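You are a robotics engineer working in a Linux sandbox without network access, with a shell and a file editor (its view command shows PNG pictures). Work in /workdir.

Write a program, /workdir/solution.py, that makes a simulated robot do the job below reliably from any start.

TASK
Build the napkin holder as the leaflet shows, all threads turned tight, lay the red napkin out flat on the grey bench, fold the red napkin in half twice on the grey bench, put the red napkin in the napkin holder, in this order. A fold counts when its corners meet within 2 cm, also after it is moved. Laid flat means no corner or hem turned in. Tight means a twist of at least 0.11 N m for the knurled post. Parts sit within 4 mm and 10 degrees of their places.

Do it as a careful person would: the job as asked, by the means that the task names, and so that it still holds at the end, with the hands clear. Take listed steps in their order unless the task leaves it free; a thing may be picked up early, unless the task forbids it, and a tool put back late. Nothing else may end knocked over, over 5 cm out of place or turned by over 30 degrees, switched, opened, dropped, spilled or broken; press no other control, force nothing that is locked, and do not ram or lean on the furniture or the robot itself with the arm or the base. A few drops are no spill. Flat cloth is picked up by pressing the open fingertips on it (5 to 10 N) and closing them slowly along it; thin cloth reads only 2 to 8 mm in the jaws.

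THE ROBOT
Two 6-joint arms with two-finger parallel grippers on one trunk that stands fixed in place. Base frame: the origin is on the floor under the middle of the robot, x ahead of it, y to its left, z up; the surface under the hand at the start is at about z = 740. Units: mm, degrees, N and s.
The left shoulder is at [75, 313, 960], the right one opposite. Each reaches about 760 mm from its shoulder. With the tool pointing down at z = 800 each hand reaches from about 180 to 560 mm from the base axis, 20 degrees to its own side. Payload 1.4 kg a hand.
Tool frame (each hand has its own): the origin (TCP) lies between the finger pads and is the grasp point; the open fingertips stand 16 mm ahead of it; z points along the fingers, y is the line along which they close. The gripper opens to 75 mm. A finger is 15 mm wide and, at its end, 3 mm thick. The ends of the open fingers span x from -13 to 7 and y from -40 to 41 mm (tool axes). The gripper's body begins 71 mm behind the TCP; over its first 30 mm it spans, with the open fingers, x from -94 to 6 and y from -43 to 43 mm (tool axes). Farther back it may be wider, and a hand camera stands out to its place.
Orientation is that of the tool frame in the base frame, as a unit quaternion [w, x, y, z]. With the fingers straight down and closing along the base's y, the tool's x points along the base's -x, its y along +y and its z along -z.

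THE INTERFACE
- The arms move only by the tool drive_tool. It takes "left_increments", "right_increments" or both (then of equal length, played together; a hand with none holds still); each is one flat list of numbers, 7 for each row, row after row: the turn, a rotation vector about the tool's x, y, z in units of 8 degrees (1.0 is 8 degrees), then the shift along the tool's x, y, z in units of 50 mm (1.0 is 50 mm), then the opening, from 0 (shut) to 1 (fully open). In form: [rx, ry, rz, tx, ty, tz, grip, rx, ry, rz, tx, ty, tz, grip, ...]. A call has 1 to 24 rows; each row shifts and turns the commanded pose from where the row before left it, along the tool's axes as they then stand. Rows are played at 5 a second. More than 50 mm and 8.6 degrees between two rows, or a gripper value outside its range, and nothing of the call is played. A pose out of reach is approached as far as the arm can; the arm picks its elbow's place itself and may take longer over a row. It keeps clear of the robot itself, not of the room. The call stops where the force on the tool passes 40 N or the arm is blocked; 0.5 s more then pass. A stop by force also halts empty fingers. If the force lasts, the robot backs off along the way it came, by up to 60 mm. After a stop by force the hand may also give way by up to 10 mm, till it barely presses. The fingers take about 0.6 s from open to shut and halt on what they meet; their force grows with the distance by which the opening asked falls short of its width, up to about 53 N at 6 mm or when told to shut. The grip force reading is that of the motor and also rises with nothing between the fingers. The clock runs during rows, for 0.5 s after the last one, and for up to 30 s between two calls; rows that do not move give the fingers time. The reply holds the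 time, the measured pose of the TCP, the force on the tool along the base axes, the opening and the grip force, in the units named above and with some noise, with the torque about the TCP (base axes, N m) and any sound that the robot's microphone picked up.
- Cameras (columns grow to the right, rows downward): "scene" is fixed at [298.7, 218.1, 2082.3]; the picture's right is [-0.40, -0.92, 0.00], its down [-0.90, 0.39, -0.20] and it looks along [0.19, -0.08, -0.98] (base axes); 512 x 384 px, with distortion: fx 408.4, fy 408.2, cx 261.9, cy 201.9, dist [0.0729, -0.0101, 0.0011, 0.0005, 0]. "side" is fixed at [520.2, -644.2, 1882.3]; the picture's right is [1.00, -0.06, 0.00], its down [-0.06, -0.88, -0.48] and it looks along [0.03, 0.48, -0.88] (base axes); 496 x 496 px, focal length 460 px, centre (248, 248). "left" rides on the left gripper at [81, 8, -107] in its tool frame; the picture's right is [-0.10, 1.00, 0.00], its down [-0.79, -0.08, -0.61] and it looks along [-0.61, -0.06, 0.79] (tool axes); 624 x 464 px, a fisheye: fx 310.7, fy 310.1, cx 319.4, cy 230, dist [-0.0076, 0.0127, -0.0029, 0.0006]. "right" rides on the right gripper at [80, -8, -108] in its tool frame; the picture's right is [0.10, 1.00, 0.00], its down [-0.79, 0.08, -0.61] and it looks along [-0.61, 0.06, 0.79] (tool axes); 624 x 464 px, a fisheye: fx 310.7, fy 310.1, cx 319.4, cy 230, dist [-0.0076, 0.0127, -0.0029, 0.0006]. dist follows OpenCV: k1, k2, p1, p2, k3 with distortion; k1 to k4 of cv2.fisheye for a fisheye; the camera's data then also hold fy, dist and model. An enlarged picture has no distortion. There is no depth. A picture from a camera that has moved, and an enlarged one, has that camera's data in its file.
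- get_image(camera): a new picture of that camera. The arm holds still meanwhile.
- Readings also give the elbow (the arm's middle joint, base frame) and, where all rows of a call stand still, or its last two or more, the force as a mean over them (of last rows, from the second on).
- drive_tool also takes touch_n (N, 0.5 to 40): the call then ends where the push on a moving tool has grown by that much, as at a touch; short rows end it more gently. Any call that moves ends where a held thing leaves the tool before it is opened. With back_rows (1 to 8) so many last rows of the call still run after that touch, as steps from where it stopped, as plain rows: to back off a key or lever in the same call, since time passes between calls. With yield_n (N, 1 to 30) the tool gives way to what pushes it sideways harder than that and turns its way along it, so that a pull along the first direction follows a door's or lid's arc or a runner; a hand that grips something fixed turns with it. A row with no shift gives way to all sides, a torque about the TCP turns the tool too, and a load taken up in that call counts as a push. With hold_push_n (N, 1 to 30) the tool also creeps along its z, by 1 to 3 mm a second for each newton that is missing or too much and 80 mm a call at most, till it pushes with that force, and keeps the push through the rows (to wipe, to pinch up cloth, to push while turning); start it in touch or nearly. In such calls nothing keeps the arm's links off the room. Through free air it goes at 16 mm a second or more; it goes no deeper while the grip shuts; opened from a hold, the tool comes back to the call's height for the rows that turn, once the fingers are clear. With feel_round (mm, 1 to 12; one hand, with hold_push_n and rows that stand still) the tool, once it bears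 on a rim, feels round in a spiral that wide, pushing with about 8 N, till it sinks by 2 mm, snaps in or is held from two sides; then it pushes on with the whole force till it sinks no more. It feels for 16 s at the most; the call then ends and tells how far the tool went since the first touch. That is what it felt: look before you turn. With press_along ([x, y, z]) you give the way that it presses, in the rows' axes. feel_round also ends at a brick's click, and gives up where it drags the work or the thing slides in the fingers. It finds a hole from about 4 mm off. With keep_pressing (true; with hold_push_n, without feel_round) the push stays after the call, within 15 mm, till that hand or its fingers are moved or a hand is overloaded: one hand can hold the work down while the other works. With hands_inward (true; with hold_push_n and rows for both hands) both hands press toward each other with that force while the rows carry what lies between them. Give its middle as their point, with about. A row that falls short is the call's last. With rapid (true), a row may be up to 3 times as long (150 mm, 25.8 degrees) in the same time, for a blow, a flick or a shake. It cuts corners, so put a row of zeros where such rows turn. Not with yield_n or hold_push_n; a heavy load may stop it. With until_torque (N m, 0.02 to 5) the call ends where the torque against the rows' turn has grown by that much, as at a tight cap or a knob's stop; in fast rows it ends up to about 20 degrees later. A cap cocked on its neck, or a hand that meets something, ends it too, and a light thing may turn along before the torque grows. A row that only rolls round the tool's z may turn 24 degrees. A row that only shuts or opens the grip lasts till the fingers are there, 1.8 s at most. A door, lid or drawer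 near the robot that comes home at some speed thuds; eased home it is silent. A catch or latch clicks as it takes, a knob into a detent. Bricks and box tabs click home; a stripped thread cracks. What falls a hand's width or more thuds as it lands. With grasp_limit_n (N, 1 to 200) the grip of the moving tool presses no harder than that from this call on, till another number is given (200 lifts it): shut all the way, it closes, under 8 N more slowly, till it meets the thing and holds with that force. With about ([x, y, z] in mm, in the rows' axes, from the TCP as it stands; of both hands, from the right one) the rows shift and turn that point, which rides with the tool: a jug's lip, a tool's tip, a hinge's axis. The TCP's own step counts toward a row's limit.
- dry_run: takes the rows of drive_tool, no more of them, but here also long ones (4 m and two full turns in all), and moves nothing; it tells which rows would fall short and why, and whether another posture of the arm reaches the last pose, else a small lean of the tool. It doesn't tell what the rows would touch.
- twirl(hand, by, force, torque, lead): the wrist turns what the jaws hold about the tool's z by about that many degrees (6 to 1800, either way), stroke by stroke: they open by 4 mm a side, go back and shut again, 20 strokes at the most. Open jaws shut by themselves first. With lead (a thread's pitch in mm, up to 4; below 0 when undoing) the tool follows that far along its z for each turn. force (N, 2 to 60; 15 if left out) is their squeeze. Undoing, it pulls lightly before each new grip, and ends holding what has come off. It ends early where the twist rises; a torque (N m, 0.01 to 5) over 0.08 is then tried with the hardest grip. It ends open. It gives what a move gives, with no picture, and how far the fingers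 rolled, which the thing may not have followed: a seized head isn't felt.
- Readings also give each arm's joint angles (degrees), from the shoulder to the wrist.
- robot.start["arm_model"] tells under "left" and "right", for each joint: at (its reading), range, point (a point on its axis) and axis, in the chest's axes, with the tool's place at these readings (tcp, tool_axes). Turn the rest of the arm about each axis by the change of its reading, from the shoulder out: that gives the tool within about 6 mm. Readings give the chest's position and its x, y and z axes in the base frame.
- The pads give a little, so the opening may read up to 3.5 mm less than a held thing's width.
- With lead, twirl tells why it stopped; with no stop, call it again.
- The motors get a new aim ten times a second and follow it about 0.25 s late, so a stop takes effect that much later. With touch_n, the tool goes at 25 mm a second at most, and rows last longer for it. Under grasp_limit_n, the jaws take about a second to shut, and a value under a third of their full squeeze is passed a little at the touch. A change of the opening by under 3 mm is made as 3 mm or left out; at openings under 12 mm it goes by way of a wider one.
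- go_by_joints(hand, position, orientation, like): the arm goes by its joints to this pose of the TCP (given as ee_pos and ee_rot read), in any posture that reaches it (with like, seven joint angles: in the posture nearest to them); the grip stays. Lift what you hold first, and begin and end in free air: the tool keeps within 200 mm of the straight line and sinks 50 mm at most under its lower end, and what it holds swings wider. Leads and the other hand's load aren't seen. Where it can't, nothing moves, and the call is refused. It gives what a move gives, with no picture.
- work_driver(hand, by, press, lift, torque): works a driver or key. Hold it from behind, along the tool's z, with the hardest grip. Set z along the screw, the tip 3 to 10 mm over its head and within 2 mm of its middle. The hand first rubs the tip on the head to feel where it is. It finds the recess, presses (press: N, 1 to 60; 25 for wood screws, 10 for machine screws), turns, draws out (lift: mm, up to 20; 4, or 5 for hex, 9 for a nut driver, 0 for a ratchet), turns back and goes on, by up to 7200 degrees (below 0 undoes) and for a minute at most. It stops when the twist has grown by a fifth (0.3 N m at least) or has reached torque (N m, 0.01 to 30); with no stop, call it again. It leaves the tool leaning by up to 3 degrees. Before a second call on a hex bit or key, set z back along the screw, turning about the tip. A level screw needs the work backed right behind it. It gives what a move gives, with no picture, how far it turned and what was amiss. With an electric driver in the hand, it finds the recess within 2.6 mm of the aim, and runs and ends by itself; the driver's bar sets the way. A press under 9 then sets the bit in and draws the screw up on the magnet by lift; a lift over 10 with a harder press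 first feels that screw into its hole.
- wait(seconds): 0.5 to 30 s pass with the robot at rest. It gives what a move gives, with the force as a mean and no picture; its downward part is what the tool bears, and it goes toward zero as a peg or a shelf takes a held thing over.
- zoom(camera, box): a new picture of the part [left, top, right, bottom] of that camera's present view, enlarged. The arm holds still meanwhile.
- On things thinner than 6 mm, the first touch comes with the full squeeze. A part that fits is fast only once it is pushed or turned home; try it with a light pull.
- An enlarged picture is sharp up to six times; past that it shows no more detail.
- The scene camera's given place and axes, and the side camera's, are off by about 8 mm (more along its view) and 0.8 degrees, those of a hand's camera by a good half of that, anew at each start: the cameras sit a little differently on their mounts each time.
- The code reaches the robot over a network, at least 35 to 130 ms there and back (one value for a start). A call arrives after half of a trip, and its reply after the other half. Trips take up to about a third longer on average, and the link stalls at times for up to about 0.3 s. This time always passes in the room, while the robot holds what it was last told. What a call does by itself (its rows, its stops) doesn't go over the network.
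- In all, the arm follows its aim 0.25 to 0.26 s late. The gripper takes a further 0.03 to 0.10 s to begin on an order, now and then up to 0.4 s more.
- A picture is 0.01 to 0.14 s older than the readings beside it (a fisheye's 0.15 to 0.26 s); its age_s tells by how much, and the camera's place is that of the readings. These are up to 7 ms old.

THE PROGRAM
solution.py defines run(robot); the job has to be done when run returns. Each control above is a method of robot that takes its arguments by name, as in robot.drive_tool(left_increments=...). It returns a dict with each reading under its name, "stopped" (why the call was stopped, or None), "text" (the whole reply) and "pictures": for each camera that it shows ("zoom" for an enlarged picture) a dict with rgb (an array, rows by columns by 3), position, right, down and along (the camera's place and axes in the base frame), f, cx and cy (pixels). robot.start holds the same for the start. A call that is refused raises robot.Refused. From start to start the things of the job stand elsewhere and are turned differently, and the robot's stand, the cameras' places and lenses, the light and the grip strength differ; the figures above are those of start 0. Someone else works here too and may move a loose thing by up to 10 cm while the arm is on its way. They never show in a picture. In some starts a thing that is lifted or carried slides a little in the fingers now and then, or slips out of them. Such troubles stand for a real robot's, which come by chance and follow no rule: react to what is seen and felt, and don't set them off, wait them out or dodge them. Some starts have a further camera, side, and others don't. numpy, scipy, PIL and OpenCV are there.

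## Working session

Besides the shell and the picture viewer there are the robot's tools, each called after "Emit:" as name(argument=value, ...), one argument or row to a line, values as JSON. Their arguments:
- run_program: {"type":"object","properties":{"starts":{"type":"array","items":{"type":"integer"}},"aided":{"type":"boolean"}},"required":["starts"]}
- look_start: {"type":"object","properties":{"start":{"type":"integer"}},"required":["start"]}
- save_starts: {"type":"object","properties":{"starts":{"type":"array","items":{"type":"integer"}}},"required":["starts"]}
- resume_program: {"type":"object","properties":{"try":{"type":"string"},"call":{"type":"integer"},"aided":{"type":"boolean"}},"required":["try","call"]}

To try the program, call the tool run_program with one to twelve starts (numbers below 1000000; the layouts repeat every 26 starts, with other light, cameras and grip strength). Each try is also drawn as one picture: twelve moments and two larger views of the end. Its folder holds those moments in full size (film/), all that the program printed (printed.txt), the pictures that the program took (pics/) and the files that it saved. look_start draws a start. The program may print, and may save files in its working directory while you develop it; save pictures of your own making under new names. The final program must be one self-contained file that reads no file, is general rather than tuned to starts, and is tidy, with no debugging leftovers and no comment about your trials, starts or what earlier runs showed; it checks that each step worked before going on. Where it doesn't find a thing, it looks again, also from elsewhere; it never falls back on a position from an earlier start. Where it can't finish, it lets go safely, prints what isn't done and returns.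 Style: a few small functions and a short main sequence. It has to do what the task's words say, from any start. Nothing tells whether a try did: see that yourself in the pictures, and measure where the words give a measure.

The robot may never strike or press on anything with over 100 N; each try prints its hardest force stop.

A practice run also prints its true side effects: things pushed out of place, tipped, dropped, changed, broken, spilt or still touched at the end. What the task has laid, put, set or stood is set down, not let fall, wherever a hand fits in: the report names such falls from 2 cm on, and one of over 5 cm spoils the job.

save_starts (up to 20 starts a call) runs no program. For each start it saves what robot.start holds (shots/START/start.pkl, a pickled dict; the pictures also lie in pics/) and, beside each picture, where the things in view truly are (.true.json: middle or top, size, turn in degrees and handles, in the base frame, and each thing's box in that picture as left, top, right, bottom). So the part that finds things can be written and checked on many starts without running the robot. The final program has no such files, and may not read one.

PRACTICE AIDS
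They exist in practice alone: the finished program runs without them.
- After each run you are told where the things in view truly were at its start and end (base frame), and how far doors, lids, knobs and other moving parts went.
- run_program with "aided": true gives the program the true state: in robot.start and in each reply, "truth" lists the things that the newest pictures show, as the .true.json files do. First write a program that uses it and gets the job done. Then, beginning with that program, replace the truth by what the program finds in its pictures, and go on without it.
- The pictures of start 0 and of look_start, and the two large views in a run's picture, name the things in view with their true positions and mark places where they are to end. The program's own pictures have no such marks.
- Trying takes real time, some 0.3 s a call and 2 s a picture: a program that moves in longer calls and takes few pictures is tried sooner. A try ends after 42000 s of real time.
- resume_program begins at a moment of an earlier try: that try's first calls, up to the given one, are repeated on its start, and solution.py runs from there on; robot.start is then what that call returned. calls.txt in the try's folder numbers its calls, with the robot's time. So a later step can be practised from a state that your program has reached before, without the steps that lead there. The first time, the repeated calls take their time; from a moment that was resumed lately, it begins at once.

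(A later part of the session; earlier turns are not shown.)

```bash
cd /workdir && cat src/g_cloth.py src/b_robot.py
```

```text
# ---------------------------------------------------------------- seeing the napkin

NAPKIN, DIAGONAL, CLOTH_Z = 375.0, 530.0, BENCH_Z + 2
STRIPES, FIRST_STRIPE = 50.0, 38.5  # from stripe to stripe, and about how far the first is from a hem
Tip = collections.namedtuple("Tip", "place ways angle true")  # a kink of the outline; `true` is near 1 at a flat corner of the napkin


def redness(logs):
    """High on the napkin, low on its stripes, and about nil on grey and on wood."""
    return logs @ np.float32([1.0, -1.7, 0.7])


def square_to(way):
    return np.array([-way[1], way[0]])


def strip(start, way, steps, aside):
    """Points at steps along a way, each in a row that reaches aside."""
    return start + steps[:, None, None] * way + aside


def stripe_wave(reds, steps):
    """The stripes of a strip as a complex wave, whose angle tells where they lie."""
    profile = reds.mean(1)
    return (profile.mean() - profile) @ np.exp(2j * np.pi * steps / STRIPES)


def wave_shift(wave):
    return np.angle(wave) * STRIPES / (2 * np.pi)


class Cloth:
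    """The napkin as it lies in a plan of the bench."""

    def __init__(self, plan, grey):
        self.plan, self.level, cell = plan, plan.points[0, 0, 2], plan.cell
        red = redness(plan.logs - grey)
        self.red = red = (red - np.median(red[plan.seen & (red < 0.2)])) * plan.seen
        strong = cv2.morphologyEx(np.uint8(red > 0.35), cv2.MORPH_OPEN, disc(3 / cell))
        mask = cv2.morphologyEx(strong, cv2.MORPH_CLOSE, disc(16 / cell)) | cv2.dilate(strong, disc(16 / cell)) & (red > 0.08)
        mask = np.uint8(cv2.GaussianBlur(np.float32(mask), (0, 0), 2 / cell) > 0.7)
        contour = max(cv2.findContours(mask, cv2.RETR_EXTERNAL, cv2.CHAIN_APPROX_NONE)[0], key=cv2.contourArea, default=None)
        require(contour is not None and cv2.contourArea(contour) * cell ** 2 > 8000, "the napkin is not in sight")
        self.mask = cv2.drawContours(np.zeros_like(mask), [contour], 0, 1, -1)
        self.depth = cv2.distanceTransform(self.mask, cv2.DIST_L2, 5) * cell
        self.share = self.mask.sum() * (cell / NAPKIN) ** 2
        self.centre = plan.place(np.argwhere(self.mask).mean(0))
        line = ndimage.gaussian_filter1d(plan.place(contour[:, 0, ::-1]), 1.5, axis=0, mode="wrap")
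        gone = np.r_[0, np.cumsum(norm(np.diff(line, axis=0)))]
        self.outline = np.stack([np.interp(np.arange(0, gone[-1]), gone, c) for c in line.T], -1)
        slope = sum(part * cv2.Sobel(cv2.GaussianBlur(red, (0, 0), 1.5 / cell), -1, *order) for part, order in ((1, (0, 1)), (1j, (1, 0))))
        self.weave = slope ** 4 / (np.abs(slope) ** 2 + 1e-6) * (self.depth > 5)

    def read(self, image, points):
        cells = self.plan.cells(points)[..., ::-1]
        return sample(np.float32(image), cells.reshape(len(cells), -1, 2)).reshape(cells.shape[:-1])

    def squareness(self, where, way):
        """From -1 to 1, how well the stripes in a part of the plan run along and across a direction."""
        weave = self.weave[where]
        return (weave.sum() / complex(*unit(way)) ** 4).real / (np.abs(weave).sum() + 1e-3)

    def tips(self, arm=26):
        ahead, behind = (unit(np.roll(self.outline, s, 0) - self.outline) for s in (-arm, arm))
        angles = np.degrees(np.arccos(np.clip((ahead * behind).sum(1), -1, 1)))
        angles[self.read(self.mask, self.outline + 8 * unit(ahead + behind)) < 0.5] = 180
        return [self.tip(i, angles[i]) for i in np.flatnonzero((angles == ndimage.minimum_filter1d(angles, arm, mode="wrap")) & (angles < 155))]

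    def tip(self, index, angle):
        sides = [np.take(self.outline, index + s * np.arange(8, 52), 0, mode="wrap") for s in (1, -1)]
        ways = np.array([unit(side[22:].mean(0) - side[:22].mean(0)) for side in sides])
        bent = max(np.ptp(side @ square_to(way)) for side, way in zip(sides, ways))
        place = sides[0].mean(0) + ways[0] * np.linalg.lstsq(np.c_[ways[0], -ways[1]], sides[1].mean(0) - sides[0].mean(0), rcond=None)[0][0]
        stripes = self.squareness(norm(self.plan.points[..., :2] - place) < 70, turn(Z, 45)[:2, :2] @ ways.sum(0))
        steps = np.arange(12, 12 + STRIPES)
        tucks = [wave_shift(stripe_wave(self.read(self.red, strip(place, way, steps, steps[::4, None] * other)), steps - FIRST_STRIPE)) for way, other in (ways, ways[::-1])]
        flaws = np.array([abs(ways[0] @ ways[1]) / 0.35, bent / 7, norm(place - self.outline[index]) / 12, (1 - stripes) / 0.7, *np.divide(tucks, 9)])
        return Tip(place if flaws[2] < 0.7 else self.outline[index], ways, angle, float(np.exp(-(flaws ** 4).sum())))

    def rectangle(self):
        """The pose of the smallest rectangle round the napkin, with y along its longer sides, and its size."""
        middle, size, angle = cv2.minAreaRect(np.float32(self.outline))
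        return flat_pose(*middle, angle + 90 * (size[0] > size[1])), np.sort(size)

    def side(self, way):
        """The rectangle's axis that is nearest to a direction, its middle, and its half size along that axis."""
        frame, size = self.rectangle()
        axis = np.abs(way @ frame[:2, :2]).argmax()
        return frame[:2, axis] * np.sign(frame[:2, axis] @ way), at(frame)[:2], size[axis] / 2

    def edge(self, near, outward):
        """Where a line through a point near the outline leaves the napkin."""
        line = near + np.arange(25, -60, -0.5)[:, None] * outward
        return line[np.argmax(self.read(self.mask, line) > 0.5)]

    def margin(self, near, outward):
        """The wave of the top layer's stripes, counted from the outline inward. It moves on by as much as a lower layer sticks out."""
        steps = np.arange(22, 22 + 2 * STRIPES)
        return stripe_wave(self.read(self.red, strip(self.edge(near, outward), -outward, steps, np.arange(-15, 16, 3)[:, None] * square_to(outward))), steps)


def level(room, place):
    """The height of cloth that lies at a place, on the bench or in the holder."""
    return CLOTH_Z + HOLDER_TOP * within(np.r_[place, 0], room.holder, HOLDER_HALF)


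def find_napkin(room):
    """Look at the napkin from above, with the hands out of the way."""
    park(room, *room.rig.hands)
    wide = room.rig.overview()
    rough = Cloth(bench_plan(room, wide, CLOTH_Z, 2.0), room.grey)
    low, high = rough.outline.min(0) - 30, rough.outline.max(0) + 30
    near = room.rig.zoom(wide, box(*zip(low, high), (CLOTH_Z,)))
    return Cloth(Plan(near, level(room, rough.centre), low, high, 1.0), room.grey)


def lies_still(room, cloth):
    """Whether no red shows from above beside the place where the napkin lay."""
    plan = bench_plan(room, room.rig.overview(), CLOTH_Z, 3.0)
    red = plan.points[cv2.erode(np.uint8((redness(plan.logs - room.grey) > 0.5) & plan.seen), disc(1)) > 0][:, :2]
    return sum(cv2.pointPolygonTest(np.float32(cloth.outline[::4]), tuple(point), True) < -10 for point in red) * plan.cell ** 2 < 1000


def seen_shift(hand, cloth, place, guess, reach=18):
    """How far the hand's own camera finds the cloth round a place from where the plan has it."""
    view = hand.picture()
    plan = Plan(view, cloth.level, place + guess[:2] - 64, place + guess[:2] + 64, 1.0)
    valid = plan.seen & ~shaded(plan, view, place_balls(hand.pose, hand_balls(hand.width)[:-8]))
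    points = np.dstack(np.mgrid[:128 + 2 * reach, :128 + 2 * reach]) + plan.low - reach - guess[:2]
    scores = cv2.matchTemplate(cloth.read(cloth.red, points), cv2.GaussianBlur(redness(plan.logs), (0, 0), 1.5), cv2.TM_CCOEFF_NORMED, mask=np.uint8(valid))
    best = np.unravel_index(np.nan_to_num(scores).argmax(), scores.shape)
    print("   seen", hand.name, reach - np.array(best), scores[best], valid.mean())
    return guess + np.r_[reach - np.array(best), 0.0] * (scores[best] > 0.75)


def off_middle(hand, cloth, pinch, drawn):
    """By the stripes in the hand's picture, how far along its closing way the jaws stand from the cloth's point that is to be pinched.
    The cloth has been drawn in from each side by about `drawn`."""
    view, tip, steps = hand.picture(), carry(hand.pose, FINGERTIPS)[:2], 27 + hand.width / 2 + np.arange(STRIPES)
    aside = np.arange(0, 16, 2)[:, None] * square_to(pinch.closing) * np.sign(square_to(pinch.closing) @ (cloth.centre - pinch.place))
    pulls = []
    for way in (pinch.closing, -pinch.closing):
        pixels = view.project(np.pad(strip(tip, way, steps, aside), [(0, 0), (0, 0), (0, 1)], constant_values=CLOTH_Z))
        seen = stripe_wave(redness(np.log(sample(view.rgb, pixels) + 20.0)), steps)
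        planned = stripe_wave(cloth.read(cloth.red, strip(pinch.place, way, steps + drawn, aside)), steps)
        pulls.append(wave_shift(planned / seen))
    return (pulls[0] - pulls[1]) / 2


# ---------------------------------------------------------------- moving the arms

JAW_SPAN = 75.0
JOINT_STIFFNESS = np.array([1.2, 1.2, 1.2, 0.3, 0.2, 0.2])  # N m per degree
FLEX = 0.35  # mm per N by which the arm bends beyond its motors


def increments(commands, openings):
    """The rows that lead from each commanded pose to the next."""
    steps = [untwist(inv(a) @ b) for a, b in zip(commands, commands[1:])]
    return [float(v) for step, opening in zip(steps, openings) for v in (*step[3:] / 8, *step[:3] / 50, np.clip(opening / JAW_SPAN, 0, 1))]


class Hand:
    """One arm. Poses are true ones: the motors' readings corrected by `offsets` and `base`."""

    def __init__(self, rig, name, side):
        self.rig, self.name, self.side = rig, name, side
        self.offsets, self.base = np.zeros(6), np.zeros(3)
        self.update(rig.robot.start)
        self.command = self.read.copy()
        self.opening = self.width
        self.mount = inv(self.read) @ View(rig.robot.start["pictures"][name]).pose
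        self.part = self.grip = self.grasp = None

    def update(self, reply):
        w, x, y, z = reply[self.name + "_ee_rot"]
        self.read = pose(reply[self.name + "_ee_pos"], Rotation.from_quat([x, y, z, w]).as_matrix())
        self.width, self.squeeze = reply[self.name + "_grip_width"], reply[self.name + "_grasp_force"]
        self.force = np.array(reply.get(self.name + "_mean force", reply[self.name + "_wrist_force"]))

    def true(self, read):
        q = inverse(self.side, read)
        return moved(forward(self.side, q + self.offsets) @ inv(forward(self.side, q)) @ read, self.base)

    def motors(self, tool):
        """What the motors read at one or many true poses."""
        q = self.joints(tool)
        return forward(self.side, q) @ inv(forward(self.side, q + self.offsets)) @ moved(tool, -self.base)

    def joints(self, tools):
        """Motor angles for one or many true poses."""
        tools = np.array(tools)
        tools[..., :3, 3] -= self.base
        return inverse(self.side, tools) - self.offsets

    def slack(self, tools):
        return joint_slack(self.joints(tools))

    @property
    def pose(self):
        return self.true(self.read)

    @property
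    def aim(self):
        return self.true(self.command)

    def line(self, goal, step=45.0, start=None):
        """Poses along the straight way to the goal."""
        start = self.aim if start is None else start
        length, angle = apart(start, goal)
        count = int(max(1, np.ceil(length / step), np.ceil(angle / 7.5)))
        return [blend(start, goal, (i + 1) / count) for i in range(count)]

    def arc(self, goal, start=None):
        """Poses along the way on which all joints turn evenly."""
        start = self.aim if start is None else start
        q0, q1 = self.joints(start), self.joints(goal)
        count = max(2, int(np.abs(q1 - q0).max() / 7))
        while True:
            path = [moved(forward(self.side, q + self.offsets), self.base) for q in np.linspace(q0, q1, count + 1)]
            steps = np.array([apart(a, b) for a, b in zip(path, path[1:])]).max(0) / [45, 7.5]
            if steps.max() <= 1:
                return path[1:]
            count = max(count + 1, int(count * steps.max()))

    def commands(self, tools):
        """The commanded pose as it stands, and as it has to be for each of some true poses."""
        require(self.slack(tools).min() > -8, f"the {self.name} hand cannot reach {at(tools[-1]).round()}")
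        return [self.command, *self.motors(np.array(tools))]

    def command_after(self, commands, reply):
        """Where a call leaves the commanded pose: after a stop, at the measured one; after a row that fell short, as far on as the rows got."""
        short = re.search(r"(\w+) hand out of reach.*?\(row (\d+):.*?short by ([\d.]+) mm and ([\d.]+) deg", reply["text"])
        if reply["stopped"] or not short and "hand out of reach" in reply["text"]:
            return self.read.copy()
        if not short:
            return commands[-1]
        before, goal = commands[int(short[2]) - 1:][:2]
        lack, step = np.array([(float(short[3]), float(short[4])), apart(before, goal)]) * (1, 3)
        return blend(goal, before, min(1.0, lack @ step / (step @ step + 1e-6)) * (short[1] == self.name))

    def catch_up(self, leeway=(28, 6)):
        """In free air, take the measured pose for the commanded one, if they are farther apart than soft joints explain."""
        if np.any(np.array(apart(self.command, self.read)) > leeway):
            self.command = self.read.copy()

    def follow(self, poses, opening=None, **options):
        opening = self.opening if opening is None else opening
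        return self.rig.drive({self: [(p, opening) for p in poses]}, **options)

    def go(self, goal, step=45.0, opening=None, **options):
        return self.follow(self.line(goal, step), opening, **options)

    def nudge(self, by, step=45.0, **options):
        return self.go(moved(self.aim, by), step, **options)

    def jaws(self, opening, **options):
        """Set the opening and give the fingers time."""
        self.follow([self.aim] * 2, opening, **options)
        return self.width

    def settle(self, goal, within=1.0, tries=5):
        return self.rig.settle({self: goal}, within, tries)

    def corrected(self, goal, gain=0.8, most=18.0):
        """The aim that should bring the soft joints from where they rest to the goal."""
        q = self.joints(self.aim) + gain * (self.joints(goal) - self.joints(self.pose))
        aim = moved(forward(self.side, q + self.offsets), self.base) if joint_slack(q) > 0 else goal
        return aim if apart(aim, goal)[0] < most else goal

    def pushing(self, tool, force, point=(0, 0, 0)):
        """The aim that makes the soft joints bear on something at this pose with a force at a point of the tool."""
        q = self.joints(tool) + self.offsets
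        ways = [carry(forward(self.side, q + 0.01 * e) - forward(self.side, q), point) for e in np.eye(6)]
        torques = np.array(ways) @ force / np.radians(0.01) / 1000
        return moved(forward(self.side, q + torques / JOINT_STIFFNESS), self.base)

    def picture(self):
        return self.mounted(self.rig.picture(self.name))

    def mounted(self, view):
        view.hand, view.tool, view.width = self, self.pose, self.width
        view.pose = view.tool @ self.mount
        return view


class Rig:
    """The robot with both hands and its cameras."""

    def __init__(self, robot):
        self.robot = robot
        self.left, self.right = Hand(self, "left", 1), Hand(self, "right", -1)
        self.hands = (self.left, self.right)
        self.scene_pose = View(robot.start["pictures"]["scene"]).pose
        self.heard = ""

    def other(self, hand):
        return self.left if hand is self.right else self.right

    def update(self, reply):
        for hand in self.hands:
            hand.update(reply)
            if hand.part is not None:
                hand.part.pose = hand.pose @ hand.grasp
        self.reply = reply
        self.heard += reply.get("heard") or ""
        return reply

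    def drive(self, paths, **options):
        """Play (pose, opening) pairs for one or both hands; returns why they were cut short, if they were."""
        count = max(len(path) for path in paths.values())
        paths = {hand: [(hand.aim, None)] + path + path[-1:] * (count - len(path)) for hand, path in paths.items()}
        longest = np.array([47.0, 8.1]) * (3 if options.get("rapid") else 1)
        cuts = np.max([[np.ceil(apart(a, b) / longest + 1e-6).max() for (a, _), (b, _) in zip(path, path[1:])] for path in paths.values()], 0)
        paths = {hand: [(blend(a, b, (i + 1) / n), opening) for (a, _), (b, opening), n in zip(path, path[1:], cuts) for i in range(int(n))]
                 for hand, path in paths.items()}
        for first in range(0, int(cuts.sum()), 24):
            commands = {hand: hand.commands([tool for tool, _ in path[first:first + 24]]) for hand, path in paths.items()}
            openings = {hand: [opening for _, opening in path[first:first + 24]] for hand, path in paths.items()}
            reply = self.update(self.robot.drive_tool(**{hand.name + "_increments": increments(commands[hand], openings[hand]) for hand in paths}, **options))
            for hand in paths:
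                hand.command, hand.opening = hand.command_after(commands[hand], reply), openings[hand][-1]
            if reply["stopped"] or "hand out of reach" in reply["text"]:
                return reply["stopped"] or "out of reach"
        return None

    def settle(self, goals, within=1.0, tries=5):
        """Correct the aims till the hands rest at their goals."""
        for _ in range(tries):
            off = {hand: goal for hand, goal in goals.items()
                   if np.any(np.array(apart(hand.pose, goal)) > [within, 0.5 * within])}
            if not off:
                break
            self.drive({hand: [(p, hand.opening) for p in hand.line(hand.corrected(goal))] for hand, goal in off.items()})

    def picture(self, camera):
        return View(self.robot.get_image(camera=camera)["pictures"][camera])

    def overview(self):
        view = self.picture("scene")
        view.pose = self.scene_pose
        return view

    def zoom(self, view, points, least=80):
        """An enlarged picture of the part of a view that holds the points."""
        pixels = np.clip(view.project(points), 0, view.size)
        half = np.maximum(np.ptp(pixels, axis=0) / 2 + 6, least / 2 * view.size / view.size.max())
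        half = np.minimum(half, view.size / 2)
        middle = np.clip((pixels.min(0) + pixels.max(0)) / 2, half, view.size - half)
        corners = [int(round(v)) for v in np.r_[middle - half, middle + half]]
        camera = view.hand.name if view.hand else "scene"
        near = View(self.robot.zoom(camera=camera, box=corners)["pictures"]["zoom"])
        near.pose, near.hand, near.tool, near.width = view.pose, view.hand, view.tool, view.width
        return near
```

```bash
cd /workdir && cat tests/hooks.py tests/full0.py
```

```text
CAP = 5400
def tcs(room):
    t = things(room.rig, 'red napkin'); return np.array(t[0]['own_corners']) + room.off if t else np.zeros((4, 3))
def pair_gaps(tc): return sorted(round(float(norm(tc[a] - tc[b]))) for a, b in itertools.combinations(range(4), 2))
def state(room, frame):
    tc = tcs(room); p = carry(inv(frame), tc)
    return f'{pair_gaps(tc)[1]:3d} {pair_gaps(tc)[-1]:3d} x' + ' '.join('%4.0f' % v for v in p[:, 0]) + ' y' + ' '.join('%4.0f' % v for v in p[:, 1]) + ' z' + ' '.join('%3.0f' % v for v in p[:, 2])
def _wrap():
    g = globals(); o = dict(g)
    def find_napkin(room):
        c = o['find_napkin'](room); z = c.view = room.rig.last_zoom; count[0] += 1; c.name = f'n{count[0]:02d}'
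        z.truth = things(room.rig, 'red napkin'); z.grey = room.grey; z.off = room.off; z.level = c.level; z.holder = room.holder; keep(z, c.name)
        c.open = z.truth[0]['lies_open'] if z.truth else -1; c.tc = tcs(room); cur['c'] = c
        if 'move' in cur: print('ST laid', state(room, getattr(cur['move'], 'end', cur['move'].stops[-1])))
        checkpoint(room, c.name); clock(room, f'{c.name} open {c.open} share {c.share:.2f} size {c.rectangle()[1].round()}')
        gp = pair_gaps(c.tc)
        tell(f'{count[0]}:' + (f'{c.share * 100:.0f}%' if not z.truth else f'<{gp[-1]}>' if gp[-1] < 60 else f'({gp[0]},{gp[1]})' if gp[1] < 45 else f'{c.open * 100:.0f}'))
        return c
    def persist(room, what, step, recover, most=10):
        def guarded(f):
            def call():
                hot(room.rig.robot)
                try: return f()
                except Failed as e: tell(f'[{str(e)[:28]}]'); raise
                except Exception as e:
                    print(_tb.format_exc()); tell(f'BUG {e!r}'[:60]); t = _tm.time()
                    while _tm.time() - t < 900 and not hot(room.rig.robot): _tm.sleep(5)
                    raise Mishap('bug')
            return call
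        return o['persist'](room, what, guarded(step), guarded(recover), most)
    def build_holder(room):
        o['build_holder'](room); checkpoint(room, 'built'); clock(room, 'built'); tell(f'BUILT{(_tm.time() - cur["t0"]) / 60:.0f}')
    def drag_holder(room, *a):
        tell('drag'); return o['drag_holder'](room, *a)
    def fold_and_stow(room):
        tell('FLAT'); o['fold_and_stow'](room); tell('DONE')
    def lower_hem(room, guess):
        try: return o['lower_hem'](room, guess)
        finally: z = room.rig.last_zoom; z.end = guess; z.grey = room.grey; keep(z, cur['c'].name + 'swing'); print('ST swing', state(room, guess))
    def checker(name, index):
        def check(cloth, *ways):
            cloth.view.ways = ways; keep(cloth.view, cloth.name)
            try: o[name](cloth, *ways)
            except Failed:
                if not cloth.view.truth: raise
                tell('no')
            expect(not cloth.view.truth or pair_gaps(cloth.tc)[index] <= 30, name)
        return check
    def player(play):
        def wrapped(d, cloth):
            kind = {HEM_PULL[0][0]: 'H', ROUGH_PULL[0][0]: 'r', LAP_PULL[0][0]: 'LAP', FOLD_PULL[0][0]: 'F2', STOW_PULL[0][0]: 'STOW'}[d.pull[0][0]] if hasattr(d, 'pull') else 's' if d.widest > d.span else 'T'
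            tell(kind + '*' * (len(d.grips) == 1)); cur['move'] = d; print('ST from', state(d.room, d.start), round(d.cost) if d.grips else None, at(d.start).round(), at(d.stops[-1]).round())
            cloth.view.marks = [(p[1].place - 19 * p[1].closing, p[1].place + 19 * p[1].closing) for p in d.grips.values()]; keep(cloth.view, cloth.name)
            return play(d, cloth)
        return wrapped
    Drape.play, Slide.play = player(Drape.play), player(Slide.play)
    g.update(find_napkin=find_napkin, persist=persist, build_holder=build_holder, drag_holder=drag_holder, fold_and_stow=fold_and_stow, lower_hem=lower_hem,
             check_first_fold=checker('check_first_fold', 1), check_second_fold=checker('check_second_fold', -1))
_wrap()
class Stop(BaseException): pass
_hot = [_tm.time()]; story = []; count = [0]; cur = {}
def hot(robot):
    stops = open('/workdir/stop').read().split() if _os.path.exists('/workdir/stop') else []
    if str(start_no()) in stops or 'all' in stops or _tm.time() - robot.t0 > CAP: raise Stop()
    if _os.path.exists('/workdir/hot.py') and _os.path.getmtime('/workdir/hot.py') != _hot[0]:
        _hot[0] = _os.path.getmtime('/workdir/hot.py'); exec(compile(open('/workdir/hot.py').read(), 'hot.py', 'exec'), globals()); print('[hot]'); return True
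_zoom = Rig.zoom
def _zoom2(s, *a, **k):
    s.last_zoom = _zoom(s, *a, **k); return s.last_zoom
Rig.zoom = _zoom2
def tell(s):
    story.append(s); print('STORY', s); open('story.txt', 'w').write(' '.join(story) + f' | {(_tm.time() - cur["t0"]) / 60:.0f}min\n')
_survey = survey
def survey(room):
    _survey(room); robot = room.rig.robot; cur['room'] = room
    d = [(at(p) - t['centre'])[:2] for n, p in (('napkin holder', room.holder), ('rail board', room.board)) for t in robot.truth if t['name'] == n and 'centre' in t]
    room.off = np.r_[np.mean(d, 0), 0] if d else np.zeros(3); checkpoint(room, 'surveyed'); clock(room, 'surveyed')
_run = run
@guard
def run(robot):
    cur['t0'] = robot.t0
    try: hot(robot); _run(robot)
    except Stop: tell('STOPPED')
    finally: tell('END'); say(open('story.txt').read())
```

```bash
cd /workdir && cat tests/t10.py tests/t11.py tests/t12.py; grep -n "def persist" -A28 src/*.py; grep -n "def trunk_gap" -A10 src/*.py; cat st.sh hot.sh
```

```text
def state(room, frame, fresh=True):
    if fresh: room.rig.robot.get_image(camera='scene')
    tc = tcs(room); p = carry(inv(frame), tc)
    return f'{pair_gaps(tc)[1]:3d} {pair_gaps(tc)[-1]:3d} x' + ' '.join('%4.0f' % v for v in p[:, 0]) + ' y' + ' '.join('%4.0f' % v for v in p[:, 1]) + ' z' + ' '.join('%3.0f' % v for v in p[:, 2])
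def watch_hang(d): pass
def watch_pinch(rig, name): pass
def watch_down(d): pass
def brims(c, opened):
    opened, middle, half = c.side(opened)
    return [round(float(wave_shift(c.margin(middle + half * opened + s * square_to(opened), opened) * np.exp(-2j * np.pi * 37.5 / 50))), 1) for s in (-150, -100, -50, 0, 50, 100, 150)]
def go(room, c, d, name):
    tag[0] = name; require(d.grips, 'no grips ' + name); say(name, state(room, d.start, False), round(d.cost))
    d.play(c); c = look(room, name); say(' laid', state(room, getattr(d, 'end', d.start), False)); return c
def check_first_fold(*a): pass
def rescoop(room, c, inward, opened):
    pinches = crease_pinches(c, inward, opened)
    middle = free_place(room, (NAPKIN / 2, NAPKIN / 2 + 40), heading(room.bench[:, 0]), (400, 10))
    return Scoop(room, [[p] for p in pinches], -pinches[0].closing, middle @ shift(-72), STOW_PULL).plan()
def rest(room, c, opened):
    s = plan_turn(room, c, opened); s.play(c); c = look(room, 't'); opened = s.turned(opened); say(' brims', brims(c, opened))
    d = plan_second_fold(room, c, opened); c = go(room, c, d, 'f2')
    if pair_gaps(c.tc)[-1] < 30: go(room, c, rescoop(room, c, d.end[:2, 0], d.turned(opened)), 's')
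def chain(room, c):
    d = plan_first_fold(room, c); c = go(room, c, d, 'f1'); opened = d.end[:2, 0]; say(' brims', brims(c, opened))
    c = go(room, c, plan_tweak(room, c, opened), 'w'); say(' brims', brims(c, opened))
    rest(room, c, opened)
@guard
def run(robot):
    room, _ = restore(robot, f'090_start{start_no()}', {3: 73, 2: 71}[start_no()]); relink(room)
    for h in room.rig.hands: h.squeeze = 0
    chain(room, look(room, 'flat'))
def tweak(room, c, opened, along, inset, opening, tilt, press, lift, back):
    rig = room.rig; opened, middle, half = c.side(opened)
    pinch = Pinch(c.edge(middle - half * opened + along * square_to(opened), -opened) + inset * opened, opened, opening=opening, press=press)
    d = min((Tweak(room, pinch).plan(hand) for hand in rig.hands), key=lambda t: t.cost)
    d.approach(c, {h: opening for h in d.grips}); (hand, path), = d.paths(0, 1).items()
    tool = moved(path[0] @ pose(FINGERTIPS) @ turn(X, tilt * np.sign(path[0][:2, 1] @ opened)) @ pose(-FINGERTIPS), 4 * Z)
    sweep(rig, {hand: [tool]}, 20); hand.settle(tool, 1.3, 3)
    press_and_close(rig, {hand: pinch}); w = [hand.width]; rest = hand.aim; way = np.r_[opened, 0]
    if lift:
        hand.go(moved(rest, lift * Z), 15); w.append(hand.width)
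        keep(rig.zoom(rig.overview(), box(*zip(c.outline.min(0) - 30, c.outline.max(0) + 30), (CLOTH_Z,))), 'up')
    hand.go(moved(rest, 5 * Z - back * way), 15)
    rig.drive({hand: [(moved(rest, z * Z - (back + o / 2) * way), o) for o, z in ((12, 5), (24, 5), (24, 5), (24, 25), (24, 55))]})
    return w
VARS = [(0, 28, 36, -2, 9, 0, 4), (0, 14, 44, 0, 9, 0, 4), (0, 110, 36, 0, 9, 40, 4), (0, 65, 36, 0, 9, 30, 4)]
@guard
def run(robot):
    room, _ = restore(robot, *{3: ('144_start3', 110), 2: ('145_start2', 108)}[start_no()]); relink(room)
    c = look(room, 'f1'); opened = X[:2]
    v = VARS[run_no() - 147]
    w = tweak(room, c, opened, *v); c = look(room, 'w'); say(v, w, brims(c, opened), pair_gaps(c.tc)[:2])
@guard
def run(robot):
    room, _ = restore(robot, *{3: ('144_start3', 127), 2: ('148_start2', 122)}[start_no()]); relink(room)
    rest(room, look(room, 'w'), X[:2])
src/f_assemble.py:632:def persist(room, what, step, recover, most=10):
src/f_assemble.py-633-    """Take steps till one has a result, and return that; after a mishap, recover first."""
src/f_assemble.py-634-    room.mishaps, amiss = 0, False
src/f_assemble.py-635-    for _ in range(3 * most):
src/f_assemble.py-636-        try:
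src/f_assemble.py-637-            if amiss:
src/f_assemble.py-638-                recover()
src/f_assemble.py-639-            amiss = False
src/f_assemble.py-640-            result = step()
src/f_assemble.py-641-            if result:
src/f_assemble.py-642-                return result
src/f_assemble.py-643-        except Mishap as mishap:
src/f_assemble.py-644-            print(f"Trying again: {mishap}.")
src/f_assemble.py-645-            room.mishaps, amiss = room.mishaps + 1, True
src/f_assemble.py-646-        if room.mishaps > most:
src/f_assemble.py-647-            break
src/f_assemble.py-648-        checkpoint(room, what)
src/f_assemble.py-649-    raise Failed(f"I could not {what}")
src/f_assemble.py-650-
src/f_assemble.py-651-
src/f_assemble.py-652-def build_holder(room):
src/f_assemble.py-653-    """Fit the parts in the leaflet's order."""
src/f_assemble.py-654-    list_parts(room)
src/f_assemble.py-655-    for part in room.parts[:2]:
src/f_assemble.py-656-        persist(room, "find both posts", lambda: search(room, part) or True, lambda: relocate(room), 3)
src/f_assemble.py-657-    if lane(room, room.holder) < LANE:
src/f_assemble.py-658-        persist(room, "make room", lambda: drag_holder(room), lambda: relocate(room))
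src/f_assemble.py-659-    for part in room.parts:
src/f_assemble.py-660-        persist(room, f"fit a {part.kind.name}", lambda: fit_step(room, part), lambda: find_again(room, part))
src/c_plan.py:72:def trunk_gap(hand, tools, balls):
src/c_plan.py-73-    """The room left to the robot's own trunk, which it keeps clear of by its motors' readings."""
src/c_plan.py-74-    points = place_balls(hand.motors(tools), balls)[..., :3]
src/c_plan.py-75-    return np.min([block.distance(points) - balls[:, 3] for block in TRUNK], (0, -1))
src/c_plan.py-76-
src/c_plan.py-77-
src/c_plan.py-78-def ball_gap(a, b):
src/c_plan.py-79-    """The least distance from one or many sets of balls to another."""
src/c_plan.py-80-    return (norm(a[..., None, :3] - b[:, :3]) - a[..., None, 3] - b[:, 3]).min((-1, -2))
src/c_plan.py-81-
src/c_plan.py-82-
#!/bin/sh
cd /workdir/runs; date +%H:%M; for d in $1_start*; do echo "${d#*start}: $(cat $d/story.txt 2>/dev/null)"; done
#!/bin/sh
cd /workdir; cat src/f_assemble.py src/g_cloth.py src/h_handling.py src/i_napkin.py tests/hooks.py > hot.tmp && python3 -c "compile(open('hot.tmp').read(),'h','exec')" && mv hot.tmp hot.py
python3 -c "
import glob; open('/workdir/dev/lib.py','w').write(''.join(open(f).read() for f in sorted(glob.glob('/workdir/src/*.py'))))"
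```

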